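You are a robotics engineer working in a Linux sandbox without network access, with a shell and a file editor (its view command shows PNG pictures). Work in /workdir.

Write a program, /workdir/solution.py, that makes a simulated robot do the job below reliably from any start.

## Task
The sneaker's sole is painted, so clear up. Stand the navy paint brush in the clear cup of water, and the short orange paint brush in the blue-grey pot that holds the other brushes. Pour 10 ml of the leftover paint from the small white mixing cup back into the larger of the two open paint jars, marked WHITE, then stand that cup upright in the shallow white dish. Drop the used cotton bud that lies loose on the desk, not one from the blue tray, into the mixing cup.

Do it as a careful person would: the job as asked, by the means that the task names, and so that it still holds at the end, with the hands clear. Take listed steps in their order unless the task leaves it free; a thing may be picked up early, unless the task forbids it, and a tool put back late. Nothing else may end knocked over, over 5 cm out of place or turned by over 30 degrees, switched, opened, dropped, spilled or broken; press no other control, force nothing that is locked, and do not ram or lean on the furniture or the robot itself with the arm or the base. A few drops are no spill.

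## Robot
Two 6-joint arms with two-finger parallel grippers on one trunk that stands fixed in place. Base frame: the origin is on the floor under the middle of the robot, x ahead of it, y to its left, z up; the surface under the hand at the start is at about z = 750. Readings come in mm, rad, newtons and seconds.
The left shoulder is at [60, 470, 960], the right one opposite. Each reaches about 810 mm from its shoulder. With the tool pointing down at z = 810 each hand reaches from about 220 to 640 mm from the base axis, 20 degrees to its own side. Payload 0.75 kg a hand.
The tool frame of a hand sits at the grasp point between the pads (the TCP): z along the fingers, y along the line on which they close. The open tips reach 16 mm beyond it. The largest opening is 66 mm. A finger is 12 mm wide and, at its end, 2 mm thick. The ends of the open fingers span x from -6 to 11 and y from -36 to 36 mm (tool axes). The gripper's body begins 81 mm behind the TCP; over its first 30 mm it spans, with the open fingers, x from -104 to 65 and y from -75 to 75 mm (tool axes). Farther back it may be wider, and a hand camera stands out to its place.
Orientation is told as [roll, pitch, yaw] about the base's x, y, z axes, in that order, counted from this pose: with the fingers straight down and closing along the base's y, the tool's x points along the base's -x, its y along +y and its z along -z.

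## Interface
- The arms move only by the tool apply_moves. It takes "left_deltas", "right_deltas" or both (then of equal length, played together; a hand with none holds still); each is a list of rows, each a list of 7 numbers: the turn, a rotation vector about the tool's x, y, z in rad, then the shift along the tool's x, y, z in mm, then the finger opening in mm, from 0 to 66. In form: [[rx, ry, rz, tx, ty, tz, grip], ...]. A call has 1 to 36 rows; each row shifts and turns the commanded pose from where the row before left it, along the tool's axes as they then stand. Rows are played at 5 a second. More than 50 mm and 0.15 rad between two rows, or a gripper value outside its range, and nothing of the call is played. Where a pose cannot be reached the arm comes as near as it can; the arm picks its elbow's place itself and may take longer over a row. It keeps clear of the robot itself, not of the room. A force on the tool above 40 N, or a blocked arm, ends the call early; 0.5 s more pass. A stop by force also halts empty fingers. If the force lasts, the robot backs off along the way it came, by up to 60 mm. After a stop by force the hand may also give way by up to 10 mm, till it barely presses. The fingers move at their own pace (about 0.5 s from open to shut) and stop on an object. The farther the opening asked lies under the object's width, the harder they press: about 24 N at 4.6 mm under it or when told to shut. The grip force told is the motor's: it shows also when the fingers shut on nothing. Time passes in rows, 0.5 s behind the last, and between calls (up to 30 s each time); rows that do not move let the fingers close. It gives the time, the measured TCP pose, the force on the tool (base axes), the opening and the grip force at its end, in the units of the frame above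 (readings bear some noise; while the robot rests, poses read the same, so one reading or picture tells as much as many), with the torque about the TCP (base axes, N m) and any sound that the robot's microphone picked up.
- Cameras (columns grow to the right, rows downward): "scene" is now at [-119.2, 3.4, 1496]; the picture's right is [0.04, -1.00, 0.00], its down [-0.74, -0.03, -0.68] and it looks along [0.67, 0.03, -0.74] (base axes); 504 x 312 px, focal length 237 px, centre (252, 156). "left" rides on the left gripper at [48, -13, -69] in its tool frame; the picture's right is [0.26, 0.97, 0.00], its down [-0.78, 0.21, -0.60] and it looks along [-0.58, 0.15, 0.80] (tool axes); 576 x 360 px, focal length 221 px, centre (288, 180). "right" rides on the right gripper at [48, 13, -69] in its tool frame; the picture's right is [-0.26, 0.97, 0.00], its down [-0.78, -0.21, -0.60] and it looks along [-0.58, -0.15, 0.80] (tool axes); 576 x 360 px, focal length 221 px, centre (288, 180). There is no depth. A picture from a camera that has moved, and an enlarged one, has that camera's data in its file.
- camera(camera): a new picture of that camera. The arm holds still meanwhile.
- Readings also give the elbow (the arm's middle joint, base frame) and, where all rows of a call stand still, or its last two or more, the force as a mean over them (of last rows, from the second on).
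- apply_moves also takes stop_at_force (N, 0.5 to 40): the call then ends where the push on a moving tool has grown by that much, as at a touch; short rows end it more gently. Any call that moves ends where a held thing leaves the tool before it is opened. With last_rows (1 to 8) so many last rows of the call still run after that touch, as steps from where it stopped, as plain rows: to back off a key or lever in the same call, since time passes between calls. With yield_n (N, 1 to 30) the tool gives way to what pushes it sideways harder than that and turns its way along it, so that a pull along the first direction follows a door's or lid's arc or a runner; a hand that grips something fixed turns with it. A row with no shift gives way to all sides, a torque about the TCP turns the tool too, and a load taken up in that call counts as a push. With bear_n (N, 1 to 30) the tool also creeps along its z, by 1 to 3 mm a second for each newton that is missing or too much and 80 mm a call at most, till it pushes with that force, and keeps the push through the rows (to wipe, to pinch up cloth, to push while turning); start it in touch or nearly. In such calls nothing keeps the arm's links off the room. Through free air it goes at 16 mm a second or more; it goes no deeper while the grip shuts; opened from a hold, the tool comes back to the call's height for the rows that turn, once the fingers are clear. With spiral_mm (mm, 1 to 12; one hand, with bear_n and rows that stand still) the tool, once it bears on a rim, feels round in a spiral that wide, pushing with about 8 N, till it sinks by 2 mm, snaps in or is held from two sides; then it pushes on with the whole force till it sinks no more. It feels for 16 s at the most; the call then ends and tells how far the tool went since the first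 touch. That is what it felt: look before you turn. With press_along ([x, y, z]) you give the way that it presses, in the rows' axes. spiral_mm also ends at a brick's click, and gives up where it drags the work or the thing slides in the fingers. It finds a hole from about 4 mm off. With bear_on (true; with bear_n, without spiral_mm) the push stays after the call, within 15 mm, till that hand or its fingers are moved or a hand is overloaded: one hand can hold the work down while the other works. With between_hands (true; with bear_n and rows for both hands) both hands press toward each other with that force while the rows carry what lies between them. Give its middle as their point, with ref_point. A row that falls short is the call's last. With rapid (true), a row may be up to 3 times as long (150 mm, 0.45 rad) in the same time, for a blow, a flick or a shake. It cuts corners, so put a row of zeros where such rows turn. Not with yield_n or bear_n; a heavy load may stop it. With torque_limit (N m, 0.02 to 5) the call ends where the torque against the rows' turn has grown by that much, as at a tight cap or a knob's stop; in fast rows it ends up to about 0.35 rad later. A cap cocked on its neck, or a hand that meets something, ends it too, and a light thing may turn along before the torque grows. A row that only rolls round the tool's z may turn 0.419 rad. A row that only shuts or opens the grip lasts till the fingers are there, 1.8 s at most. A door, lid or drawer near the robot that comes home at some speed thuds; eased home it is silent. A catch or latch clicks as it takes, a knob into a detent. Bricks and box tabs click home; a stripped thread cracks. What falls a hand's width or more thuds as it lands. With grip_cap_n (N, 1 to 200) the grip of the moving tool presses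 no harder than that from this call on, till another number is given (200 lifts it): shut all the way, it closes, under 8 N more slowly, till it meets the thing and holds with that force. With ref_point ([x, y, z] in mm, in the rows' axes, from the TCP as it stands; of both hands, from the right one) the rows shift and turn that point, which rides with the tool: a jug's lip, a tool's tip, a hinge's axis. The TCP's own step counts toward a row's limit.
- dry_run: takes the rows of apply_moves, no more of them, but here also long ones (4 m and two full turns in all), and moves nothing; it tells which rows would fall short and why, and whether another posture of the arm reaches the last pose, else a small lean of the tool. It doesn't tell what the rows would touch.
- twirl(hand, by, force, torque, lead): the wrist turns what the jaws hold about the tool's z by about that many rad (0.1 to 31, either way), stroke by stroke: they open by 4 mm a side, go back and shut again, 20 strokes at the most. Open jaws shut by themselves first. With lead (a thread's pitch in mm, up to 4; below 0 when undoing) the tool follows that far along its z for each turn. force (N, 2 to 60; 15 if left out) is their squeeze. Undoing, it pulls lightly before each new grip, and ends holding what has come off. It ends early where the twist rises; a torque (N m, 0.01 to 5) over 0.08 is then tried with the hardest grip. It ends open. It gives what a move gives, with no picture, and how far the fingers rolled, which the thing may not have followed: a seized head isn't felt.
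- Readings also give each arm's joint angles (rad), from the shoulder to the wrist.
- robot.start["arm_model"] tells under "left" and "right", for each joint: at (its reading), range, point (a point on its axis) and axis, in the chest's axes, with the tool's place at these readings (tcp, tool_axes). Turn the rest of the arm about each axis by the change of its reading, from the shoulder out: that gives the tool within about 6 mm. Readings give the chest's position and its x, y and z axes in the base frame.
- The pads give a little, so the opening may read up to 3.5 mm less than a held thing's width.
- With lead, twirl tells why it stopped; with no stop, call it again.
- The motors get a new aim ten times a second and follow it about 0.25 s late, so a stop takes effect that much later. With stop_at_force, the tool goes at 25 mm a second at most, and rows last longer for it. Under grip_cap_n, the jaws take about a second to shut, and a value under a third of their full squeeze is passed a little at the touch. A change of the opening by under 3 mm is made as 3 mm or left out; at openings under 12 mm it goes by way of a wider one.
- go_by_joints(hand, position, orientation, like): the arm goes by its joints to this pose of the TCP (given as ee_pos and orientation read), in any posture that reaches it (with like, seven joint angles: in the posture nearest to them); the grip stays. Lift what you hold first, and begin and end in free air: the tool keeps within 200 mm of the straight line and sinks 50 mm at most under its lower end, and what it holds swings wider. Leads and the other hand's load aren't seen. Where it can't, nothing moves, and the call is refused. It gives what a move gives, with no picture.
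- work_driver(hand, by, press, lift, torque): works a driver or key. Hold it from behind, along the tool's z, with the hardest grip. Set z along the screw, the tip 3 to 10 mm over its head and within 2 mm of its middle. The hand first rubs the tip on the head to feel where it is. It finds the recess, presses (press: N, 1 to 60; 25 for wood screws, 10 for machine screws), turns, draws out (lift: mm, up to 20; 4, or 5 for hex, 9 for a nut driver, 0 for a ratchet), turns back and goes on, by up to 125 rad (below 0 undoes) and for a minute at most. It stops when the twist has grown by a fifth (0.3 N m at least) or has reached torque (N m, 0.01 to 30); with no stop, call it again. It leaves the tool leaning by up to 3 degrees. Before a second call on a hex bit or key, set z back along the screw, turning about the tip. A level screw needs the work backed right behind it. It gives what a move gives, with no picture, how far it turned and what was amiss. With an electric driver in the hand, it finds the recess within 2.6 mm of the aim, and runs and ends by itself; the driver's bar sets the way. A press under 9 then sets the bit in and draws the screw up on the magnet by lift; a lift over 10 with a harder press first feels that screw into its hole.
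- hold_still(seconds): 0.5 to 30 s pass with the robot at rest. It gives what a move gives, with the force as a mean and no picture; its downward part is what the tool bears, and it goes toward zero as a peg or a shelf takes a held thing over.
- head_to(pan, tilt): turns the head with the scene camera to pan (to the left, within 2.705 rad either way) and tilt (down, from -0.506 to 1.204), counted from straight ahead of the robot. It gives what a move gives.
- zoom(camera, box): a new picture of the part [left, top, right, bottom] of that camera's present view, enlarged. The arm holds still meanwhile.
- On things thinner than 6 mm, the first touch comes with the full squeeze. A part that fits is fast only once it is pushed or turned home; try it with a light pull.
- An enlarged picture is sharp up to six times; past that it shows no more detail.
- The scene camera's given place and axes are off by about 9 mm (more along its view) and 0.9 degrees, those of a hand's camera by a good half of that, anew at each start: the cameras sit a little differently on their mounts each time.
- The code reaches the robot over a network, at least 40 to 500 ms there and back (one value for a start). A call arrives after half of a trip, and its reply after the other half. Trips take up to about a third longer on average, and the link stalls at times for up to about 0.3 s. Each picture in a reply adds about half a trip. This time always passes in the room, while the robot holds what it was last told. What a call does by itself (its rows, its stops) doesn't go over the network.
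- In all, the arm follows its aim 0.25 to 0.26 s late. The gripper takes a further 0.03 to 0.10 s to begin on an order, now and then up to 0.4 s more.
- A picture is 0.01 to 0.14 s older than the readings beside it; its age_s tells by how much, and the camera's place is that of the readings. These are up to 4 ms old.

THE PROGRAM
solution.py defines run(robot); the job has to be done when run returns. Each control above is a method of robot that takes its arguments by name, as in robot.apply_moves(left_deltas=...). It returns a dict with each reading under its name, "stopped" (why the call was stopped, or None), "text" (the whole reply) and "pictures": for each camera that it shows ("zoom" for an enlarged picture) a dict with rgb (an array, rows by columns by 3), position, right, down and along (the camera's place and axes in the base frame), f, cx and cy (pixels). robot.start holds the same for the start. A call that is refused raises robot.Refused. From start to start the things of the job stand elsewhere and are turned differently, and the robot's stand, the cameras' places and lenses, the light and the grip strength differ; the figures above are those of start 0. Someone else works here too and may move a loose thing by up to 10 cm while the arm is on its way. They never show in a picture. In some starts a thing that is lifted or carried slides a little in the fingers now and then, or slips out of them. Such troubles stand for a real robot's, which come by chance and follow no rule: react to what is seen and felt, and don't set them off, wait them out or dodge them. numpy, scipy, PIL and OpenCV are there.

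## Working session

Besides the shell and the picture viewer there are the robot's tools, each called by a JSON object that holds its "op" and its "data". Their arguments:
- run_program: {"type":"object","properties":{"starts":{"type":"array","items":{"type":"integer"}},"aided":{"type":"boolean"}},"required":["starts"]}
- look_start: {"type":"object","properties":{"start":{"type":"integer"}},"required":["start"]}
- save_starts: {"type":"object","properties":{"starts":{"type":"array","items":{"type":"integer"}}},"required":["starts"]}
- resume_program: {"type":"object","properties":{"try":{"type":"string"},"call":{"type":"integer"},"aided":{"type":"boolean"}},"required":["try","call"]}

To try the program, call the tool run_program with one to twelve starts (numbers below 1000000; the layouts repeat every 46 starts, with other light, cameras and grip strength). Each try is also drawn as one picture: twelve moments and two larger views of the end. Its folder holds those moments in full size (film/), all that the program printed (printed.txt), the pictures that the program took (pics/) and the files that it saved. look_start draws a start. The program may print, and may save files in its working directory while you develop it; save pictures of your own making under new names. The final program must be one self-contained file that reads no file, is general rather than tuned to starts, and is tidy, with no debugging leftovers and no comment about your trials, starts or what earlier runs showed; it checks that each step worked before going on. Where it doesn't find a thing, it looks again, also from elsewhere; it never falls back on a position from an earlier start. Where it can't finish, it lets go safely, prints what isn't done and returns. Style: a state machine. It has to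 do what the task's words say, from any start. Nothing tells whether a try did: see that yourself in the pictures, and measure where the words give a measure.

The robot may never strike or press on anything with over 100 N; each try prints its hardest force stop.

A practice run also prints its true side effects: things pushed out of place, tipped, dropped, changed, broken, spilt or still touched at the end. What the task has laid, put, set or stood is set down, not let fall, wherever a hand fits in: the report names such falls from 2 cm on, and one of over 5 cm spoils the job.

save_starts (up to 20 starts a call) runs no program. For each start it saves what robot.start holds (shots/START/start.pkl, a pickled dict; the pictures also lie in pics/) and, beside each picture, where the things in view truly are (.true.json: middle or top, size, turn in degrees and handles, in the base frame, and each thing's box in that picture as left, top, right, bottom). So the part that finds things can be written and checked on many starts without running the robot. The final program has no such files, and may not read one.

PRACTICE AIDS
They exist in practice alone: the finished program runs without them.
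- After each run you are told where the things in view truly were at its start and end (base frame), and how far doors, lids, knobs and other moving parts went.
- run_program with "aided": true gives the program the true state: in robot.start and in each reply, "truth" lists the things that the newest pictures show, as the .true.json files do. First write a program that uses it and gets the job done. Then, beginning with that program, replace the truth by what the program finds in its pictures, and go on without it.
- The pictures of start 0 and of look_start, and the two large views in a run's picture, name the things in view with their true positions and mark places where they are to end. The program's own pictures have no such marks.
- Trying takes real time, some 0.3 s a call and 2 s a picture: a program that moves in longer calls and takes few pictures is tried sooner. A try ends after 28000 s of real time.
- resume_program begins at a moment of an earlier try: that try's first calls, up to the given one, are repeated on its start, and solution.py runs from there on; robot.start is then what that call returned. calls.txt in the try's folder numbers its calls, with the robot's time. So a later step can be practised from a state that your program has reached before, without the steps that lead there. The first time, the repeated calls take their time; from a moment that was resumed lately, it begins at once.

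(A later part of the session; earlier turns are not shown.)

```bash
cd /workdir && sed -n 1,175p src/c_vision.py; cat dev/j1.py; ls runs/014*
```

```text
# ---------------------------------------------------------------------------- the things

@dataclass(frozen=True)
class Round:
    """A thing that is known by a level circle: a bright rim `band` wide, or a dark disc if that is 0."""
    name: str
    radius: float
    level: float
    band: float
    colour: str
    girth: float
    height: float
    bore: tuple = ()   # heights and inner radii, from the floor to the rim

    def inner_radius(self, height):
        return np.interp(height, *zip(*self.bore))

    def outline(self):
        """Points on the circle, the direction across it and the width of the band there."""
        across = heading(np.arange(32) * np.pi / 16)
        return self.radius * across + self.level * UP, across, np.full(32, self.band)


@dataclass(frozen=True)
class Stick:
    """A long thing lying along its own x, known by its shaft from `tail` to `neck`."""
    name: str
    length: float
    tail: float
    neck: float
    thick: float
    colour: str

    @property
    def level(self):
        return self.thick / 2

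    def axis(self, along):
        return np.multiply.outer(along, AHEAD) + self.level * UP

    def widths(self, along):
        if self.colour == "white":
            return np.where(np.abs(along) > 25, self.thick, 2.6)
        share = (along - self.tail) / (self.neck - self.tail)
        return np.interp(share, [0, 0.4, 0.75, 1], [3.6, 6.0, self.thick, 6.0])

    def outline(self):
        """Points along the shaft, and four at each end, where the band's width is 0."""
        along = np.linspace(self.tail + 5, self.neck - 5, 24)
        points = np.outer(np.r_[along, [self.tail] * 4, [self.neck] * 4], [1, 0, 0]) + UP * (self.level - 0.5)
        across = np.array([[0.0, 1, 0]] * 24 + [[-1, 0, 0]] * 4 + [[1, 0, 0]] * 4)
        return points, across, np.r_[self.widths(along), np.zeros(8)]


CUP = Round("mixing cup", 26.3, 45.3, 1.4, "white", 27, 45.3, ((2, 19.6), (21.3, 21.7), (45.3, 25.7)))
JAR = Round("white paint jar", 18.75, 42.3, 1.8, "white", 21, 42.3, ((29, 19.9), (32.3, 18.3), (42.3, 18.1)))
DISH = Round("white dish", 34.8, 29, 2.2, "white", 36, 29, ((7.5, 20), (29, 33.7)))
CUP_IN_DISH = Round("cup in the dish", 26.3, 52.8, 1.4, "white", 36, 52.8, ((9.5, 19.6), (28.8, 21.7), (52.8, 25.7)))
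GLASS = Round("cup of water", 30.2, 59, 0, "water", 34, 85, ((5, 26), (85, 32.3)))
POT = Round("brush pot", 33.5, 100, 0, "slate", 38, 100, ((5, 31), (100, 33.5)))
CAPS = [Round(colour + " jar", 21.0, 44.2, 0, colour, 22, 45) for colour in ("yellow", "red", "green")]
NAVY = Stick("navy brush", 200, -100, 57.5, 7, "navy")
ORANGE = Stick("orange brush", 150, -75, 32.5, 7, "orange")
OTHER_BRUSH = Stick("brush in the pot", 190, -95, 45, 7, "warm")
BUD = Stick("cotton bud", 72, -35.5, 35.5, 5, "white")

HAS_COLOUR = {  # tests on the logarithm of red, green and blue against the desk's
    "white": lambda r, g, b: (g > -0.6) & (abs(r - g) < 0.07) & (abs(b - g) < 0.14),
    "water": lambda r, g, b: (-1.0 < g) & (g < -0.15) & (0.04 < g - r) & (g - r < 0.4) & (abs(b - g) < 0.12),
    "slate": lambda r, g, b: (g < -0.9) & (-0.1 < b - r) & (b - r < 0.7),
    "yellow": lambda r, g, b: (g > -0.6) & (g - b > 0.6),
    "red": lambda r, g, b: (r - g > 0.6) & (abs(g - b) < 0.4),
    "green": lambda r, g, b: (g - r > 0.35) & (g > b),
    "navy": lambda r, g, b: (g < -0.15) & (b > g),
    "orange": lambda r, g, b: (r - b > 0.8) & (r - g > 0.27 * (r - b)) & (r - g < 0.6 * (r - b)),
    "warm": lambda r, g, b: r - b > 0.4,
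}
CHANNEL = {  # weights of those logarithms under which a shaft or rim stands out, or a disc is dark
    "white": (0.33, 0.34, 0.33), "water": (0.6, 0.4, 0), "slate": (0.2, 0.4, 0.4), "yellow": (0, 0, 1),
    "red": (0, 0.5, 0.5), "green": (1, 0, 0), "navy": (-0.5, -0.5, 0), "orange": (0.5, 0, -1),
    "warm": (1, 0, -1),
}
CONTRAST = {"white": 0.035, "water": 0.05}  # what counts as a clear edge; for the others 0.15


# ---------------------------------------------------------------------------- pictures

class View:
    """A picture with its camera's pose (right, down, along) and a mask of what is not hidden."""

    def __init__(self, picture):
        self.rgb = np.asarray(picture["rgb"])
        self.f, self.centre = picture["f"], np.array([picture["cx"], picture["cy"]], float)
        self.pose = frame(np.column_stack([picture[k] for k in ("right", "down", "along")]), picture["position"])
        self.log = np.log(self.rgb.astype(np.float32) + 10)
        self.clear = np.ones(self.rgb.shape[:2], np.uint8)

    def posed(self, pose):
        """The same picture with the camera's pose given in another frame."""
        other = copy.copy(self)
        other.pose = pose
        return other

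    def project(self, points):
        """Pixel and depth of points in the base frame."""
        local = (np.asarray(points, float) - self.pose[:3, 3]) @ self.pose[:3, :3]
        depth = np.maximum(local[..., 2], 1.0)
        return self.centre + self.f * local[..., :2] / depth[..., None], depth

    def rays(self, pixels):
        flat = (np.asarray(pixels, float) - self.centre) / self.f
        return np.concatenate([flat, np.ones_like(flat[..., :1])], -1) @ self.pose[:3, :3].T

    def hide(self, points, margin):
        """Masks the convex body with these corners."""
        pixels, depth = self.project(points)
        hull = cv2.convexHull(np.clip(pixels[depth > 1], -2e4, 2e4).astype(np.int32))
        if hull is not None:
            cv2.fillConvexPoly(self.clear, hull, 0)
            cv2.polylines(self.clear, [hull], True, 0, int(2 * margin * self.f / depth.max()) + 1)

    def sees(self, points):
        pixels, depth = self.project(points)
        return (sample(self.clear, pixels, order=0, mode="constant") > 0) & (depth > 1)

    def channel(self, colour):
        return self.log @ np.float32(CHANNEL[colour])

    def flatten(self, image, grid):
        """The picture as it lies on a grid's plane, and where it is known."""
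        to_camera = np.linalg.inv(self.pose) @ grid.to_base
        lens = np.array([[self.f, 0, self.centre[0] - 0.5], [0, self.f, self.centre[1] - 0.5], [0, 0, 1]])
        warp, flags = lens @ to_camera[:3], cv2.INTER_LINEAR | cv2.WARP_INVERSE_MAP
        flat = cv2.warpPerspective(image, warp, grid.size, flags=flags, borderMode=cv2.BORDER_REPLICATE)
        known = cv2.warpPerspective(self.clear, warp, grid.size, flags=cv2.WARP_INVERSE_MAP) > 0
        columns, rows = np.arange(grid.size[0]), np.arange(grid.size[1])[:, None]
        return flat, known & (warp[2, 0] * columns + warp[2, 1] * rows + warp[2, 2] > 1)

    def desk_colour(self, area):
        flat, known = self.flatten(self.log, Grid(area.middle, DESK, area.half, 4))
        colours = flat[known] if known.sum() > 20 else self.log.reshape(-1, 3)
        order = np.argsort(colours.min(1))
        return np.median(colours[order[len(order) // 2:len(order) * 5 // 6]], 0)


class Grid:
    """Pixels `step` mm apart on a level plane; the columns run along `yaw`."""

    def __init__(self, middle, z, half, step, yaw=0.0):
        self.size = tuple(2 * int(h / step) + 1 for h in half)
        axes = rot_z(yaw)[:, :2] * step
        corner = np.r_[middle[:2], z] - axes @ (np.array(self.size) // 2)
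        self.to_base = np.vstack([np.column_stack([axes, corner]), [0, 0, 1]])

    def point(self, row, column):
        return (np.stack([column, row, np.ones_like(row)], -1) @ self.to_base.T)[..., :3]


@dataclass
class Area:
    middle: np.ndarray
    half: tuple

    def corners(self, height):
        ways = np.column_stack(combinations((1, -1), (1, -1), (0, 1)))
        return np.r_[self.middle[:2], DESK] + ways * [*self.half, height]

    def holds(self, points):
        return (np.abs(points[..., :2] - self.middle[:2]) <= self.half).all(-1)


WORK_AREA = Area(np.array([430.0, -20.0]), (235, 540))


def sample(image, pixels, order=1, mode="nearest"):


LOG=open('dbg.txt','w')
def dbg(*a): print(*a,file=LOG,flush=True)
TN={'mixing cup':'mixing cup','cup in the dish':'mixing cup','white paint jar':'white paint jar','white dish':'white paint dish','cup of water':'rinsing cup','brush pot':'brush pot','navy brush':'navy paint brush','orange brush':'short orange paint brush','cotton bud':'cotton bud'}
def sn(t): return t.name.split()[-1 if t in(CUP,JAR,DISH,GLASS,POT,BUD) else 0] if t is not CUP_IN_DISH else 'cupd'
def wrap(cls,name,after=None):
    f=getattr(cls,name)
    def g(self,*a,**k):
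        R=REC[0]; old=R.tag; R.tag=(old+'/' if old else '')+name+(':'+sn(JOB[0].chores[0].thing) if not old and JOB[0].chores else '')
        if not old and name!='choose': dbg('== %s t=%.0f call %d'%(R.tag,max(x.clock for x in JOB[0].rig.arms.values()),len(R.log)),*[getattr(x,'name',x) for x in a])
        try:
            o=f(self,*a,**k)
            if after: after(self,o,*a,**k)
            return o
        except Exception as e:
            if not old: dbg('   !!',repr(e)[:300])
            raise
        finally: R.tag=old
    g.__name__=name; setattr(cls,name,g)
REC=[None]; JOB=[None]
def note(**k): REC[0].log[-1][2].setdefault('note',{}).update(k)
def snapshot(rig): S=rig.survey; return dict(marks={t.name:S.state(t).copy() for t in S.marks},held={h:(t.name,H) for h,(t,H) in rig.held.items()},tools={h:rig.tool(h) for h in SIDE},mounts={h:S.mount(h) for h in SIDE},widths={h:a.width for h,a in rig.arms.items()},standing={v.name:b for v,b in rig.standing.items()})
_abs=Survey.absorb
def absorb(S,shot,V,things,reach=4.,target=None):
    p0=S.camera(shot)[0]; s0=S.state(target).copy() if target else None; seen=_abs(S,shot,V,things,reach,target); rig=JOB[0].rig
    if 'look' in REC[0].tag.split('/')[-1:] and shot.hand!='head':
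        P=[e for e in REC[0].log if e[2].get('pictures')][-len(V):]
        for e,v in zip(P,V): e[2]['note']=dict(snapshot(rig),pose=v.pose,clear=np.packbits(v.clear))
        dbg('   look',shot.hand[0],'%.0fmm'%gap(p0,V[0].pose)[0],' '.join('%s%s %.2f/%.1f'%('*'*(t is target),sn(t),s.quality,s.shown) for t,s in seen.items() if t is target or s.shown>.3 and not s.clear),'+%d'%sum(s.clear for t,s in seen.items() if t is not target),(S.state(target)-s0)[:2].round(1) if target else '')
    return seen
Survey.absorb=absorb
def a_head(rig,o,*a,**k): note(**snapshot(rig),pose=o[1].pose,mosaic=dict(rgb=o[1].rgb,f=o[1].f,centre=o[1].centre),clear=np.packbits(o[1].clear))
def a_pic(rig,o,hand): note(**snapshot(rig),pose=rig.tool(hand)@rig.survey.mount(hand))
def a_over(job,o):
    S=job.survey; T=REC[0].truth
    dbg('   '+' '.join('%s %s'%(sn(t),(S.state(t)[:2]-(T[TN[t.name]]['centre'][:2] if T.get(TN.get(t.name)) else 0)).round().astype(int) if t in S.marks else 'MISSING') for t in job.on_desk if t not in CAPS or t not in S.marks))
_fit=fit_hold
def fit_hold(views,thing,hold):
    c,h=_fit(views,thing,hold); D=h@np.linalg.inv(hold); a=JOB[0].rig.arms[JOB[0].grasp.hand]; dbg('   hold%d %.2f'%(len(views),c),(rotvec(D[:3,:3])/DEG).round(1),D[:3,3].round(1),'width',a.width,'tilt %.1f'%(np.arccos((JOB[0].rig.tool(a.hand)@h)[2,2])/DEG) if thing is CUP else '',*([('true',(place(np.linalg.inv(JOB[0].rig.tool(a.hand)),REC[0].truth[TN[thing.name]]['centre'])-place(hold,[0,0,22.6 if thing is CUP else thing.level])).round().tolist())] if REC[0].truth else [])); return c,h
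_ls=leaning_sticks
def leaning_sticks(*a):
    F=_ls(*a); dbg('   sticks',' '.join('%.2f%s'%(c,b[-1,:3].round()) for c,b in F)); return F
_ph=paint_height
def paint_height(V,ves):
    o=_ph(V,ves); dbg('   level',sn(ves),np.round(o,2),*([np.round(_ph([v],ves),2) for v in V] if len(V)>1 else [])); return o
_fb=find_bud
def find_bud(v,a):
    F=_fb(v,a); dbg('   buds',' '.join('%.2f%s'%(c,s[:2].round()) for c,s in F)); return F
def a_watch(job,v,ves,th): s=trace(v,ves,lying_at(job.survey.state(ves)),5.); dbg('   watch %.2f/%.1f/%.1f'%(s.quality,s.shown,s.shift))
def a_choose(job,o):
    g=job.grasp
    if getattr(o,'__name__','')=='pick': dbg('   grasp',g.hand,'relay' if job.relaying else '','z',g.tool[:3,2].round(2),'y',g.tool[:3,1].round(2),g.end)
def a_shut(arm,o,opening=0,**k):
    if opening==0: dbg('   shut: width',arm.width,'force',arm.force,'toe z %.1f'%(min(place(JOB[0].rig.tool(arm.hand),[[x,y,16] for x in(-5.5,8.3) for y in(-2,2)])[:,2])-DESK))
for n in 'wake look_over calibrate search inspect_pot choose pick insert verify_stick verify_cup gauge pour stand_cup lay_down recover give_up watch'.split(): wrap(Job,n,{'look_over':a_over,'choose':a_choose,'watch':a_watch,'gauge':lambda j,o:dbg('   tilt %.1f'%(dosing_tilt(j.cup_level)/DEG))}.get(n))
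wrap(Rig,'look'); wrap(Rig,'head_view',a_head); wrap(Rig,'picture',a_pic); wrap(Arm,'set_grip',a_shut); wrap(Arm,'press_and_shut',a_shut)
_t=Rec._t
def t2(s,o):
    job=JOB[0]
    for t in o.get('truth') or []:
        old=s.truth.get(t['name']); held=[TN[x.name] for x,_ in job.rig.held.values()] if job else []
        if old and t['name'] not in held and t['name'] in TN.values() and np.linalg.norm(np.subtract(old['centre'],t['centre']))>8 and 'clock' in o or old and 'clock' not in o and t['name'] not in held and t['name'] in TN.values() and np.linalg.norm(np.subtract(old['centre'],t['centre']))>8:
            dbg('   MOVED',len(s.log),t['name'],old['centre'],t['centre'],'t',o.get('clock'))
    _t(s,o)
Rec._t=t2
def run(robot):
    r=REC[0]=Rec(robot); job=JOB[0]=Job(r)
    try: job.run()
    finally: r.save()
runs/014_start0:
calls.txt
dbg.txt
film
film.png
log.pkl
pics
printed.txt
solution.py

runs/014_start1:
calls.txt
dbg.txt
film
film.png
log.pkl
pics
printed.txt
solution.py

runs/014_start2:
calls.txt
dbg.txt
film
film.png
log.pkl
pics
printed.txt
solution.py

runs/014_start4:
calls.txt
dbg.txt
film
film.png
log.pkl
pics
printed.txt
solution.py

runs/014_start5:
calls.txt
dbg.txt
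film
film.png
log.pkl
pics
printed.txt
solution.py

runs/014_start6:
calls.txt
dbg.txt
film
film.png
log.pkl
pics
printed.txt
solution.py
```

```bash
cd /workdir && grep -h MOVED runs/014*/dbg.txt | cut -c1-150; for s in 4 5 6; do echo "#### $s"; grep -v "look [lr]" runs/014_start$s/dbg.txt | cut -c1-170 | head -75; done
```

```text
   MOVED 67 navy paint brush [470.0, -11.0, 856.0] [462.0, -15.0, 853.0] t 120.7
   MOVED 69 navy paint brush [462.0, -15.0, 853.0] [481.0, -33.0, 844.0] t 124.7
   MOVED 88 short orange paint brush [296.0, 21.0, 753.0] [294.0, 10.0, 754.0] t 156.3
   MOVED 99 short orange paint brush [527.0, -233.0, 829.0] [521.0, -220.0, 822.0] t 176.7
   MOVED 176 mixing cup [315.0, 400.0, 780.0] [314.0, 401.0, 792.0] t 313.1
   MOVED 176 white paint dish [315.0, 402.0, 765.0] [314.0, 403.0, 776.0] t 313.1
   MOVED 177 mixing cup [314.0, 401.0, 792.0] [315.0, 400.0, 837.0] t 315.3
   MOVED 177 white paint dish [314.0, 403.0, 776.0] [315.0, 402.0, 822.0] t 315.3
   MOVED 178 mixing cup [315.0, 400.0, 837.0] [309.0, 405.0, 851.0] t 319.7
   MOVED 178 white paint dish [315.0, 402.0, 822.0] [306.0, 407.0, 836.0] t 319.7
   MOVED 182 white paint dish [306.0, 407.0, 835.0] [309.0, 399.0, 835.0] t 324.4
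   MOVED 186 white paint dish [309.0, 399.0, 835.0] [313.0, 410.0, 835.0] t 331.1
   MOVED 190 mixing cup [313.0, 407.0, 850.0] [294.0, 461.0, 1035.0] t 336.4
   MOVED 190 white paint dish [313.0, 410.0, 835.0] [290.0, 460.0, 1020.0] t 336.4
   MOVED 198 mixing cup [294.0, 460.0, 1035.0] [327.0, 408.0, 838.0] t 341.0
   MOVED 198 white paint dish [290.0, 459.0, 1020.0] [318.0, 402.0, 827.0] t 341.0
   MOVED 202 mixing cup [327.0, 407.0, 838.0] [300.0, 462.0, 1031.0] t 345.0
   MOVED 202 white paint dish [317.0, 402.0, 827.0] [292.0, 460.0, 1018.0] t 345.0
   MOVED 210 mixing cup [300.0, 462.0, 1031.0] [342.0, 397.0, 834.0] t 350.3
   MOVED 210 white paint dish [291.0, 460.0, 1018.0] [335.0, 407.0, 824.0] t 350.3
   MOVED 214 mixing cup [341.0, 397.0, 834.0] [301.0, 462.0, 1036.0] t 355.0
   MOVED 214 white paint dish [334.0, 407.0, 824.0] [293.0, 460.0, 1022.0] t 355.0
   MOVED 222 mixing cup [300.0, 462.0, 1033.0] [372.0, 390.0, 835.0] t 359.5
   MOVED 222 white paint dish [291.0, 460.0, 1020.0] [362.0, 392.0, 824.0] t 359.5
   MOVED 226 mixing cup [372.0, 390.0, 835.0] [299.0, 462.0, 1034.0] t 363.7
   MOVED 226 white paint dish [362.0, 392.0, 824.0] [291.0, 460.0, 1020.0] t 363.7
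   MOVED 234 mixing cup [299.0, 462.0, 1033.0] [387.0, 409.0, 836.0] t 368.7
   MOVED 234 white paint dish [291.0, 459.0, 1019.0] [383.0, 399.0, 824.0] t 368.7
   MOVED 238 mixing cup [387.0, 408.0, 835.0] [297.0, 462.0, 1032.0] t 372.9
   MOVED 238 white paint dish [383.0, 399.0, 823.0] [290.0, 460.0, 1018.0] t 372.9
   MOVED 246 mixing cup [298.0, 463.0, 1032.0] [387.0, 393.0, 839.0] t 379.4
   MOVED 246 white paint dish [291.0, 461.0, 1018.0] [386.0, 403.0, 827.0] t 379.4
   MOVED 250 mixing cup [387.0, 392.0, 839.0] [299.0, 463.0, 1033.0] t 385.2
   MOVED 250 white paint dish [386.0, 403.0, 827.0] [292.0, 460.0, 1018.0] t 385.2
   MOVED 260 mixing cup [299.0, 464.0, 1032.0] [292.0, 529.0, 780.0] t 398.9
   MOVED 260 white paint dish [293.0, 461.0, 1018.0] [293.0, 525.0, 764.0] t 398.9
   MOVED 422 cotton bud [281.0, 536.0, 806.0] [281.0, 538.0, 795.0] t 618.7
   MOVED 81 navy paint brush [441.0, -68.0, 856.0] [432.0, -72.0, 845.0] t 125.1
   MOVED 115 short orange paint brush [513.0, -305.0, 839.0] [521.0, -323.0, 821.0] t 181.8
   MOVED 243 cotton bud [556.0, -80.0, 752.0] [550.0, -72.0, 754.0] t 392.6
   MOVED 265 cotton bud [264.0, 197.0, 802.0] [272.0, 195.0, 800.0] t 420.8
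   MOVED 124 short orange paint brush [520.0, -290.0, 834.0] [520.0, -275.0, 821.0] t 252.8
   MOVED 234 cotton bud [324.0, 341.0, 804.0] [323.0, 339.0, 796.0] t 452.8
   MOVED 67 navy paint brush [460.0, -136.0, 855.0] [447.0, -131.0, 844.0] t 133.1
   MOVED 101 short orange paint brush [500.0, -345.0, 833.0] [492.0, -340.0, 823.0] t 202.3
   MOVED 58 navy paint brush [371.0, -282.0, 753.0] [372.0, -291.0, 753.0] t 102.7
   MOVED 72 navy paint brush [512.0, -12.0, 855.0] [519.0, -11.0, 842.0] t 126.7
   MOVED 109 short orange paint brush [523.0, -237.0, 833.0] [522.0, -225.0, 822.0] t 187.4
   MOVED 109 short orange paint brush [520.0, -278.0, 828.0] [518.0, -273.0, 821.0] t 140.4
   MOVED 221 cotton bud [228.0, 324.0, 805.0] [223.0, 325.0, 795.0] t 321.5
#### 4
== wake:navy t=0 call 1
== look_over:navy t=4 call 5
   cup [  6 -11] jar [  6 -11] dish [  6 -12] water [  5 -11] pot [  3 -11] navy [  4 -10] orange [ 5 -9]
== calibrate:navy t=4 call 11 left
== calibrate:navy t=38 call 23 right
== inspect_pot:navy t=68 call 37
   sticks 0.80[-72.   3. 169.] 0.75[-71. -10. 169.] 0.63[-61.  -2. 184.]
== search:navy t=75 call 41 cotton bud
   buds 0.93[578. -79.] 0.75[ 503. -376.] 0.62[410. -38.] 0.58[ 543. -315.] 0.57[ 529. -107.] 0.53[ 569. -166.] 0.51[601. 416.] 0.51[ 664. -163.] 0.51[ 517. -138.]
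   buds 0.91[574. -62.]
   grasp right  z [ 0.5  -0.   -0.87] y [-0. -1.  0.] 1
== pick:navy t=85 call 45
   shut: width 4.8 force [ 0.6  1.8 10.6] toe z -1.7
   hold1 0.85 [ 0.2 -2.8 -0. ] [-1.  -0.4  0.9] width 4.8  ('true', [1.0, 4.0, -2.0])
== insert:navy t=110 call 55
   watch 0.99/1.0/0.0
   hold2 0.47 [ 0.2 -4.  -0.3] [ 0.2 -0.4  1.5] width 4.8  ('true', [-1.0, 7.0, -1.0])
   watch 0.99/1.0/0.0
   hold2 0.49 [ 0.  -2.6 -0.4] [1.4 0.2 0.1] width 4.8  ('true', [-0.0, 7.0, -4.0])
   watch 0.99/1.0/2.8
   MOVED 67 navy paint brush [460.0, -136.0, 855.0] [447.0, -131.0, 844.0] t 133.1
== verify_stick:navy t=138 call 69
   sticks 0.83[-84. -24. 174.] 0.18[-75. -45. 174.] 0.14[-85.  -0. 177.]
== look_over:orange t=145 call 73
   cup [4 2] jar [3 2] dish [2 1] water [5 2] pot [6 3] orange [5 1]
   grasp right  z [-0.59 -0.29 -0.75] y [ 0.25 -0.95  0.17] -1
== pick:orange t=152 call 81
   shut: width 4.8 force [ 0.7 -0.4 10.5] toe z 2.0
   hold1 0.00 [ 0. -0.  0.] [-0.  0.  0.] width 4.8  ('true', [-0.0, 5.0, 4.0])
== insert:orange t=184 call 94
   watch 0.93/1.0/0.5
   hold2 0.58 [0.  1.2 0. ] [-0.3 -0.2 -0.4] width 4.8  ('true', [2.0, -5.0, -0.0])
   watch 0.94/0.9/0.0
   MOVED 101 short orange paint brush [500.0, -345.0, 833.0] [492.0, -340.0, 823.0] t 202.3
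== verify_stick:orange t=207 call 103
   sticks 0.37[-48. -12. 140.] 0.24[-13. -46. 142.] 0.23[-51.  -0. 135.]
   sticks 0.28[ 37. -33. 140.] 0.18[-35. -36. 137.] 0.17[-41. -31. 134.]
   sticks 0.66[-48. -12. 140.] 0.27[-46. -23. 135.] 0.17[-39. -32. 136.]
== look_over:cup t=226 call 115
   cup [4 1] jar [3 1] dish [2 0] water [5 2] pot [5 3]
== gauge:cup t=232 call 123
   level cup [ 0.48 20.5 ] [ 0.53 21.6 ] [ 0.46 20.3 ] [ 0.55 20.6 ]
   tilt 78.5
   grasp left  z [ 0.57 -0.15 -0.81] y [0.26 0.97 0.  ] 1
== pick:cup t=254 call 135
   shut: width 50.6 force [-6.1 13.1  4.1] toe z 28.7
   hold1 0.61 [-0.2  0.8  0. ] [0.  0.5 1.7] width 50.6 tilt 1.4 ('true', [1.0, -4.0, -0.0])
== pour:cup t=285 call 151
   hold1 0.66 [-0.2 -0.   0.2] [0.  0.  0.6] width 50.6 tilt 0.4 ('true', [2.0, -1.0, -3.0])
   hold1 0.61 [ 0.  -0.7 -1.4] [ 0.   0.2 -0.3] width 50.6 tilt 34.2 ('true', [4.0, -1.0, 1.0])
   level jar [ 0.18 28.9 ]
   hold1 0.49 [-0.2 -0.   0. ] [ 0.1  0.  -0.3] width 50.6 tilt 45.1 ('true', [4.0, -1.0, 1.0])
   hold1 0.52 [0.  0.2 0.2] [ 0.  -0.2  0. ] width 50.6 tilt 76.9 ('true', [2.0, -2.0, 3.0])
   hold1 0.52 [-0.  -0.2  0. ] [ 0.2 -0.  -0. ] width 50.6 tilt 78.1 ('true', [2.0, -2.0, 3.0])
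   hold1 0.59 [ 0.2 -0.4 -0.2] [-0.1  0.1  0.3] width 50.6 tilt 34.0 ('true', [4.0, -1.0, 0.0])
   level jar [ 0.44 38.3 ]
== stand_cup:cup t=336 call 173
   hold1 0.66 [-0.9  0.5 -0.7] [0.  0.  0.1] width 50.6 tilt 1.0 ('true', [2.0, -1.0, -1.0])
   hold1 0.51 [-0.   0.1 -0. ] [-0.   0.  -0.3] width 50.6 tilt 35.2 ('true', [1.0, -2.0, 0.0])
   hold1 0.59 [-0.2  0.  -0.2] [ 0.  -0.1  0. ] width 50.6 tilt 0.4 ('true', [1.0, -3.0, -1.0])
== verify_cup:cup t=367 call 189
   level cupd [ 0.38 20.9 ]
== look_over:bud t=373 call 193
   jar [1 5] cupd [-1  3] water [4 5] pot [4 6]
   !! Trouble('no hand can take the cotton bud where it has to go')
== recover:bud t=378 call 201
== look_over:bud t=378 call 201
   jar [1 5] cupd [-1  3] water [4 5] pot [4 6]
== search:bud t=378 call 207 cotton bud
   buds 0.92[574. -61.] 0.79[ 509. -363.] 0.61[ 540. -296.]
   buds 0.68[575. -59.]
   buds 0.69[575. -60.]
   buds 0.65[ 473. -304.]
   buds 
   buds 0.89[576. -61.]
#### 5
== wake:navy t=0 call 1
== look_over:navy t=4 call 5
   cup [5 2] jar [5 1] dish [6 1] water [2 1] pot [-1  2] navy [0 3] orange [2 2]
== calibrate:navy t=4 call 11 left
== calibrate:navy t=34 call 23 right
== inspect_pot:navy t=60 call 37
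   sticks 0.79[-71. -10. 169.] 0.79[-71.  -0. 170.] 0.34[-61.  -1. 184.]
== search:navy t=66 call 41 cotton bud
   buds 0.81[470. 127.] 0.70[ 508. -263.] 0.68[ 534. -195.] 0.65[493. 312.] 0.62[509. -44.] 0.57[468. 290.] 0.52[634. 462.]
   buds 0.92[466. 132.]
   grasp right  z [ 0.48 -0.13 -0.87] y [0.26 0.97 0.  ] 1
== pick:navy t=80 call 47
   MOVED 58 navy paint brush [371.0, -282.0, 753.0] [372.0, -291.0, 753.0] t 102.7
   shut: width 4.7 force [-1.   1.9 -0.2] toe z -2.5
   shut: width 4.7 force [-1.   1.9 -0.2] toe z -2.5
   hold1 0.85 [0.  0.2 0. ] [ 0.6 -0.2  1.1] width 4.7  ('true', [-2.0, 0.0, -2.0])
== insert:navy t=108 call 62
   watch 1.00/1.0/1.0
   hold2 0.81 [0.  1.7 0. ] [1.  0.  2.1] width 4.7  ('true', [4.0, 2.0, -1.0])
   watch 0.95/0.6/2.9
   MOVED 72 navy paint brush [512.0, -12.0, 855.0] [519.0, -11.0, 842.0] t 126.7
== verify_stick:navy t=131 call 74
   sticks 0.90[ 88.   5. 174.] 0.26[ 83. -23. 176.] 0.24[ 84.  26. 174.]
== look_over:orange t=138 call 78
   cup [-3 -2] jar [-6 -2] dish [-6 -4] water [-2  1] pot [-2  1] orange [-2  0]
   grasp right  z [-0.29 -0.25 -0.93] y [ 0.25 -0.95  0.17] -1
== pick:orange t=144 call 86
   shut: width 5.0 force [ -8.3 -14.5   8.8] toe z -1.9
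   hold1 0.00 [-0.  0.  0.] [-0.  0.  0.] width 4.7  ('true', [-3.0, 0.0, -1.0])
== insert:orange t=172 call 102
   watch 0.96/1.0/0.0
   hold2 0.83 [-0.  -0.2  0.2] [-1.6 -0.2  3.3] width 4.7  ('true', [-0.0, -1.0, -1.0])
   watch 0.86/1.0/0.0
   MOVED 109 short orange paint brush [523.0, -237.0, 833.0] [522.0, -225.0, 822.0] t 187.4
== verify_stick:orange t=191 call 111
   sticks 0.76[ 42.  28. 137.] 0.60[ 32.  36. 142.] 0.40[-50.   2. 142.]
== look_over:cup t=200 call 115
   cup [-2 -1] jar [-5 -1] dish [-5 -4] water [-1  2] pot [-2  2]
== gauge:cup t=204 call 123
   level cup [ 0.57 21.  ] [ 0.55 22.  ] [ 0.68 20.8 ] [ 0.56 20.9 ]
   tilt 76.9
   grasp left  z [-0.57 -0.15 -0.81] y [ 0.26 -0.97  0.  ] 1
== pick:cup t=222 call 135
   shut: width 50.8 force [-3.   2.   6.1] toe z 28.3
   hold1 0.61 [ 0.2 -0.2 -0.5] [0.1 0.4 0.5] width 50.8 tilt 0.5 ('true', [2.0, 0.0, -0.0])
== pour:cup t=242 call 145
   hold1 0.64 [-0.   0.8  0.8] [-0.2  0.2  1. ] width 50.8 tilt 0.9 ('true', [-0.0, -3.0, 0.0])
   hold1 0.54 [-0.  -0.5 -0.2] [ 0.3 -0.2 -0.6] width 50.8 tilt 34.7 ('true', [-2.0, -3.0, -2.0])
   level jar [ 0.25 29.5 ]
   hold1 0.49 [0. 0. 0.] [ 0.1  0.2 -0.3] width 50.8 tilt 45.4 ('true', [-3.0, -3.0, -1.0])
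   hold1 0.42 [0.2 0.  0.4] [-0.1 -0.1  0.1] width 50.8 tilt 75.3 ('true', [-2.0, -3.0, -2.0])
   hold1 0.43 [-0.  -0.  -0.2] [ 0. -0.  0.] width 50.8 tilt 76.6 ('true', [-2.0, -4.0, -2.0])
   hold1 0.53 [-0.7  0.  -0.7] [ 0.2 -0.   0. ] width 50.8 tilt 35.1 ('true', [-2.0, -3.0, -1.0])
   level jar [ 0.4 37.3]
== stand_cup:cup t=298 call 169
   hold1 0.64 [-0.5  0.3 -0.2] [-0.2  0.2  0.7] width 50.8 tilt 0.6 ('true', [-2.0, -4.0, 1.0])
   hold1 0.55 [-0.2 -0.4 -0.8] [ 0.1 -0.2 -0.6] width 50.8 tilt 34.7 ('true', [-2.0, -3.0, -1.0])
   hold1 0.55 [-0.5  0.5 -0.2] [-0.2  0.   0.7] width 50.8 tilt 1.0 ('true', [-1.0, -5.0, 2.0])
== verify_cup:cup t=324 call 185
   level cupd [ 0.52 20.3 ]
== look_over:bud t=329 call 189
   jar [-5  2] cupd [-7  2] water [-2  4] pot [-2  4]
   grasp left  z [-0.49  0.09 -0.87] y [-0.17 -0.98  0.  ] -1
== pick:bud t=333 call 197
   shut: width 4.0 force [-14.9   9.1   8.3] toe z 3.9
   hold1 0.59 [-0.8 -1.2 -0.2] [3.  0.1 1.6] width 4.0  ('true', [1.0, 4.0, 4.0])
== insert:bud t=363 call 210
   watch 0.98/1.0/2.1
   hold2 0.43 [0.  0.8 0.2] [ 1.5 -0.   2.1] width 3.6  ('true', [2.0, -6.0, 0.0])
   watch 1.00/0.8/2.1
== verify_stick:bud t=381 call 219
   sticks 0.60[-12. -32.  67.] 0.38[-15. -31.  66.] 0.32[-12.  31.  63.]
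== look_over t=386 call 223
   jar [-6  2] cupd [-7  2] water [-2  4] pot [-2  4]
#### 6
== wake:navy t=0 call 1
== look_over:navy t=4 call 5
   cup [9 9] jar [ 8 10] dish [ 7 11] water [9 9] pot [8 7] navy [7 7] orange [9 9]
== calibrate:navy t=4 call 11 left
== calibrate:navy t=31 call 23 right
== inspect_pot:navy t=57 call 37
   sticks 0.78[-72.   3. 169.] 0.75[-71. -10. 169.] 0.58[-61.   1. 184.]
== search:navy t=64 call 41 cotton bud
   buds 0.88[533.  60.] 0.81[ 515. -309.] 0.70[428.  42.] 0.67[ 541. -240.] 0.67[386. 117.] 0.62[541. -58.] 0.55[389.   8.] 0.50[552. -24.]
   buds 0.92[519.  55.]
   grasp right  z [ 0.64  0.   -0.77] y [0. 1. 0.] 1
== pick:navy t=77 call 47
   !! Trouble('no clear way for the right arm')
== recover:navy t=84 call 49
== look_over:navy t=84 call 49
   cup [-4  5] jar [-4  5] dish [-3  6] water [-4  4] pot [-5  4] navy [-4  4] orange [-4  5]
   grasp right  z [ 0.64  0.   -0.77] y [0. 1. 0.] 1
== pick:navy t=84 call 55
   !! Trouble('no clear way for the right arm')
== recover:navy t=84 call 55
== look_over:navy t=84 call 55
   cup [-4  5] jar [-4  5] dish [-3  6] water [-4  4] pot [-5  4] navy [-4  4] orange [-4  5]
   grasp right  z [ 0.64  0.   -0.77] y [0. 1. 0.] 1
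== pick:navy t=84 call 61
   !! Trouble('no clear way for the right arm')
== recover:navy t=84 call 61
== look_over:navy t=84 call 61
   cup [-4  5] jar [-4  5] dish [-3  6] water [-4  4] pot [-5  4] navy [-4  4] orange [-4  5]
   grasp right  z [ 0.64  0.   -0.77] y [0. 1. 0.] 1
== pick:navy t=84 call 67
   !! Trouble('no clear way for the right arm')
== recover:navy t=84 call 67
== look_over:navy t=84 call 67
   cup [-4  5] jar [-4  5] dish [-3  6] water [-4  4] pot [-5  4] navy [-4  4] orange [-4  5]
   grasp right  z [ 0.64  0.   -0.77] y [0. 1. 0.] 1
== pick:navy t=84 call 73
   !! Trouble('no clear way for the right arm')
== recover:navy t=84 call 73
== look_over:navy t=84 call 73
   cup [-4  5] jar [-4  5] dish [-3  6] water [-4  4] pot [-5  4] navy [-4  4] orange [-4  5]
   grasp right  z [ 0.64  0.   -0.77] y [0. 1. 0.] 1
== pick:navy t=84 call 79
   !! Trouble('no clear way for the right arm')
== recover:navy t=84 call 79
== look_over:navy t=84 call 79
   cup [-4  5] jar [-4  5] dish [-3  6] water [-4  4] pot [-5  4] navy [-4  4] orange [-4  5]
== give_up:navy t=84 call 85
== look_over:orange t=84 call 85
   cup [-4  5] jar [-4  5] dish [-3  6] water [-4  4] pot [-5  4] navy [-4  4] orange [-4  5]
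   grasp right  z [ 0. -0. -1.] y [0. 1. 0.] -1
== pick:orange t=84 call 91
   shut: width 5.2 force [-4.2 -7.5  9.1] toe z -2.8
   hold1 0.88 [ 0.2 -0.3 -0.2] [-1.9 -0.4  2.8] width 5.2  ('true', [3.0, 7.0, -3.0])
== insert:orange t=124 call 101
   watch 0.91/1.0/0.0
   hold2 0.74 [0.  1.3 0. ] [ 0.  -0.5  4.1] width 5.2  ('true', [6.0, 0.0, -3.0])
   watch 0.80/0.8/4.6
   MOVED 109 short orange paint brush [520.0, -278.0, 828.0] [518.0, -273.0, 821.0] t 140.4
== verify_stick:orange t=144 call 111
   sticks 0.71[ 36.  35. 136.] 0.65[-51.   2. 135.] 0.55[ 33.  34. 146.]
== look_over:cup t=151 call 115
   cup [-3  6] jar [-3  6] dish [-3  6] water [-2  5] pot [-3  5] navy [-3  4]
== gauge:cup t=155 call 123
   level cup [ 0.47 21.4 ] [ 0.5 21.9] [ 0.45 21.2 ] [ 0.52 21.9 ]
   tilt 75.7
   grasp left  z [ 0.47  0.   -0.88] y [0. 1. 0.] 1
== pick:cup t=171 call 135
   shut: width 50.7 force [ 6.1 -9.7 -1.3] toe z 29.0
   hold1 0.67 [0.2 0.7 0.2] [0.2 0.6 2.8] width 50.7 tilt 0.7 ('true', [-1.0, -5.0, 3.0])
== pour:cup t=187 call 147
   hold1 0.67 [-0.4 -0.2  0.2] [ 0.  -0.   1.1] width 50.7 tilt 0.5 ('true', [2.0, -5.0, -2.0])
   hold1 0.56 [ 0.2  0.  -0.1] [ 0.1 -0.1 -1. ] width 50.7 tilt 34.9 ('true', [2.0, -6.0, -2.0])
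   level jar [ 0.21 28.2 ]
   hold1 0.57 [-0.2  0.2  0.2] [ 0.   0.  -0.3] width 50.7 tilt 44.9 ('true', [2.0, -7.0, -0.0])
   hold1 0.42 [ 0.4 -0.2  0.4] [-0.  -0.   0.1] width 50.7 tilt 73.7 ('true', [1.0, -7.0, -0.0])
```

```bash
cd /workdir && cat dev/off.py dev/replay.py tmp/r2.py tmp/tt.py tmp/ps.py tmp/pl.py dev/rec.py
```

```text
# offline helpers
import sys,pickle,glob; sys.path.insert(0,'/workdir/dev')
import vz
from vz import load,pics,mont
import numpy as np, cv2
np.set_printoptions(precision=2,suppress=True,linewidth=200)
def truth(L,first=True):
    T={}
    for n,k,o in L:
        for t in o.get('truth') or []:
            if not first or t['name'] not in T: T[t['name']]=t
    return T
def mosaic(P):
    T=[p for p in P if p['tag']=='tile'][:6]
    m=dict(T[0]); m['rgb']=np.vstack([np.hstack([p['rgb'] for p in T[j*3:j*3+3]]) for j in range(2)]); return m
def src(*names):
    g={}
    for n in names: exec(compile(open(f'/workdir/src/{n}.py').read(),f'/workdir/src/{n}.py','exec'),g)
    return g
TN={'mixing cup':'mixing cup','white paint jar':'white paint jar','white dish':'white paint dish','cup of water':'rinsing cup','brush pot':'brush pot','yellow jar':'yellow paint jar','red jar':'red paint jar','green jar':'green jar cap','navy brush':'navy paint brush','orange brush':'short orange paint brush','cotton bud':'cotton bud'}
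def tstate(T,name):
    if TN[name] not in T:
        o={'yellow jar':[484,346],'red jar':[547,366],'green jar':[610,378]}.get(name)
        return None if o is None else np.r_[np.array(o)+np.array(T['brush pot']['centre'][:2])-[505,-225],0]
    t=T[TN[name]]; return np.r_[t['centre'][:2],np.radians(t['yaw']) if t['size'][0]>2*t['size'][1] else 0]
def hview(G,S,p,h,opening=66):
    v=G['View'](p); m=v.posed(S.mount(h))
    for sd in(1,-1): m.hide(G['finger_corners'](opening,sd),1.5 if h in S.tips else 6)
    return v
def readq(G,st,h):
    from scipy.spatial.transform import Rotation
    return G['inverse'](h,G['frame'](Rotation.from_euler("xyz", st[h + "_orientation"]).as_matrix() @ G['rot_y'](np.pi),st[h+'_ee_pos']))
def draw(G,S,v,shot=None,k=1):
    im=cv2.resize(v.rgb,None,fx=k,fy=k,interpolation=cv2.INTER_CUBIC); m=cv2.resize(v.clear,None,fx=k,fy=k,interpolation=0)==0
    im[...,2][m]=im[...,2][m]//2+60
    used={tuple(s) for s,t in shot.traces} if shot else set()
    for th,sl in S.marks.items():
        uv,z=v.project(G['place'](G['lying_at'](S.x[sl]),th.outline()[0]))
        for u,d in zip(uv,z):
            if d>5 and abs(u).max()<5000: cv2.circle(im,tuple(np.round((u*k-.5)*16).astype(int)),12,(0,220,0) if tuple(sl) in used else (255,0,0),-1,cv2.LINE_AA,4)
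    return im

def views(G,L,cond):
    out=[]
    for i,(n,k,o) in enumerate(L):
        N=o.get('note')
        if N and o.get('pictures') and cond(o['tag'],n,k):
            p=dict(next(iter(o['pictures'].values())))
            if 'mosaic' in N: m=N['mosaic']; p.update(rgb=m['rgb'],f=m['f'],cx=m['centre'][0],cy=m['centre'][1])
            v=G['View'](p); v.pose=N['pose']; v.note=N; v.tag=o['tag']; v.i=i; v.cam=k['camera']; v.zoom=n=='zoom'; v.truth={t['name']:t for t in o.get('truth') or []}
            if 'clear' in N: v.clear=np.unpackbits(N['clear'])[:v.clear.size].reshape(v.clear.shape)
            out.append(v)
    return out
def lab(v,s=None,size=None):
    im=v.rgb.copy() if hasattr(v,'rgb') else v.copy()
    if size: k=min(size[0]/im.shape[1],size[1]/im.shape[0]); im=cv2.resize(im,None,fx=k,fy=k,interpolation=cv2.INTER_AREA)
    cv2.putText(im,s if s is not None else f'{v.i} {v.tag[:22]}',(4,14),0,.5,(255,0,0),1); return im
ALL=['a_geom','b_arm','c_vision','d_survey','e_rig','f_plan','g_gauge']
# feeds a logged run to the current code; moves jump to the state before the next picture
from off import *
class Done(BaseException): pass
class Replay:
    class Refused(Exception): pass
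    def __init__(s,L,stop=10**9): s.L=L; s.i=0; s.start=L[0][2]; s.stop=stop
    def __getattr__(s,name):
        def f(**k):
            L=s.L; j=s.i+1
            if name in('camera','zoom'):
                while j<len(L) and not L[j][2].get('pictures'): j+=1
                if j>=min(len(L),s.stop) or L[j][0]!=name or L[j][1]['camera']!=k['camera']: print('diverged at',j,name,k); raise Done
                s.i=j; return dict(L[j][2])
            while j<len(L) and not L[j][2].get('pictures'): j+=1
            j=min(j,len(L))-1
            while 'left_ee_pos' not in L[j][2]: j-=1
            return dict(L[j][2],stopped=None,text='')
        return f
def build(*extra):
    import os; os.makedirs('/tmp/rp',exist_ok=True); os.chdir('/tmp/rp'); g={}
    for n in sorted(glob.glob('/workdir/src/[a-h]_*.py'))+['/workdir/dev/'+e for e in extra]: exec(compile(open(n).read(),n,'exec'),g)
    return g
from replay import *
G=build('rec.py','j1.py'); L=load(sys.argv[1]); R=Replay(L,int(sys.argv[2]))
try: G['run'](R)
except Done: pass
print(open('/tmp/rp/dbg.txt').read())
# calls with the true place of a thing: run hand name from to
from off import *
G=src(*ALL); L=load(sys.argv[1]); h=sys.argv[2]; off=None
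for i,(n,k,o) in enumerate(L):
    if 'left_ee_pos' in o: last=o
    if 'note' in o and 'tools' in o['note']: off=G['inverse'](h,o['note']['tools'][h])-readq(G,last,h)
    if int(sys.argv[4])<=i<=int(sys.argv[5]) and 'left_ee_pos' in o:
        T=G['forward'](h,readq(G,o,h)+off); t=[t for t in o.get('truth',[]) if sys.argv[3] in t['name']]
        print(i,n[:5],o['tag'][:24],len(k.get(h+'_deltas',[])),'t%.0f'%o['clock'],T[:3,3].round(),'F',np.round(o[h+'_contact_force']).astype(int),'w',o[h+'_grip_width'],o[h+'_gripper_force'],*([t[0]['centre'],t[0]['tilt'],G['place'](np.linalg.inv(T),t[0]['centre']).round()] if t else []),(o['stopped'] or '')[:60],[l for l in o['text'].split('\n') if 'sound' in l or 'heard' in l] or '')
from off import *
G=src(*ALL); globals().update(G)
for run in sys.argv[1:]:
    L=load(run); off={}
    for i,(n,k,o) in enumerate(L):
        if 'bear_n' in k:
            h='left' if 'left_deltas' in k else 'right'
            def T(o): return forward(h,readq(G,o,h)+off[h])
            def toe(o): return place(T(o),[[x,y*o[h+'_grip_width']/2,16] for x in(-5.5,8.3) for y in(-1,1)])[:,2].min()-750
            a,b=T(last),T(o); j=i+1
            while 'left_ee_pos' not in L[j][2] or 'leave' in L[j][2]['tag'] or 'set_grip' in L[j][2]['tag']: j+=1
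            print(run[-2:],i,o['tag'][5:10],'tilt %3.0f bank %3.0f'%(np.degrees(np.arcsin(-a[2,0])),np.degrees(np.arcsin(a[2,1]))),'toe %.1f>%.1f'%(toe(last),toe(o)),'d',((b-a)[:3,3]@a[:3,:3]).round(1),'rot',(rotvec(a[:3,:3].T@b[:3,:3])/DEG).round(1),'F',np.round(last[h+'_contact_force']).astype(int),np.round(o[h+'_contact_force']).astype(int),'w',o[h+'_grip_width'],(o['stopped'] or '')[11:17],(o['stopped'] or '').split('limit')[-1][:9])
            if o['stopped'] or o[h+'_grip_width']==0: print('      ',[l for l in o['text'].split('\n') if ':' not in l[:22] or 'bear' in l or 'push' in l][:3])
        if 'left_ee_pos' in o: last=o
        if 'note' in o and 'tools' in o['note']:
            for hh in SIDE: off[hh]=inverse(hh,o['note']['tools'][hh])-readq(G,last,hh)
from fake import *
for s in eval(sys.argv[1]):
    rig=fake(s); P=Planner(rig); S=rig.survey; o=f'{s:2d}'; t0=time.time()
    for ch in CHORES:
        if ch.thing not in S.marks: continue
        for it in range(2):
            c,g=min((P.grasp(h,ch,True,True) for h in SIDE),key=lambda p:p[0])
            if c<14: break
            c0,g0=min((P.grasp(h,ch,False,True) for h in SIDE),key=lambda p:p[0])
            if g0 is None: o+=' | NONE'; g=None; break
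            if c-c0<10: break
            cl,st=P.laying(g0.hand,ch,g0.hold,g0.end); o+=f' | RELAY({c:.1f}) {g0.hand[0]} {c0:.1f} lay {cl:.1f}'; S.mark(ch.thing,st)
        if g is not None:
            o+=f' | {g.hand[0]} {c:.1f}'
            if isinstance(ch.thing,Stick):
                tool=P.insertion(g.hand,ch,g.hold,g.end)[1][1]; up=-g.end*(tool@g.hold)[:3,0]; az=np.arctan2(up[1],up[0]); o+=f' z{np.arccos(-tool[2,2])/DEG:.0f}'
                if ch.thing is NAVY: rig.standing[GLASS]=rod(-25*heading(az)+5*UP,87*heading(az)+171*UP,5)
            else: o+=' tau%.0f p%.1f s%.1f'%(np.arccos(-g.tool[2,2])/DEG,P.pour(g.hand,g.hold)[0],P.setting(g.hand,g.hold)[0])
        del S.marks[ch.thing]
        if ch.thing is CUP: S.mark(CUP_IN_DISH,S.state(DISH))
    print(o,' %.0fs'%(time.time()-t0),flush=True)
import pickle, time
class Rec:
    def __init__(s,robot):
        s._r=robot; s.start=robot.start; s.Refused=robot.Refused; s.log=[('start',{},robot.start)]; s.tag=''; s.truth={}
        s._t(robot.start)
    def _t(s,o):
        for t in o.get('truth') or []: s.truth[t['name']]=t
    def __getattr__(s,name):
        def f(**k):
            o=getattr(s._r,name)(**k); o['tag']=s.tag; s.log.append((name,k,o)); s._t(o)
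            return o
        return f
    def save(s): pickle.dump(s.log,open('log.pkl','wb'))
np.set_printoptions(precision=2,suppress=True,linewidth=200)
```

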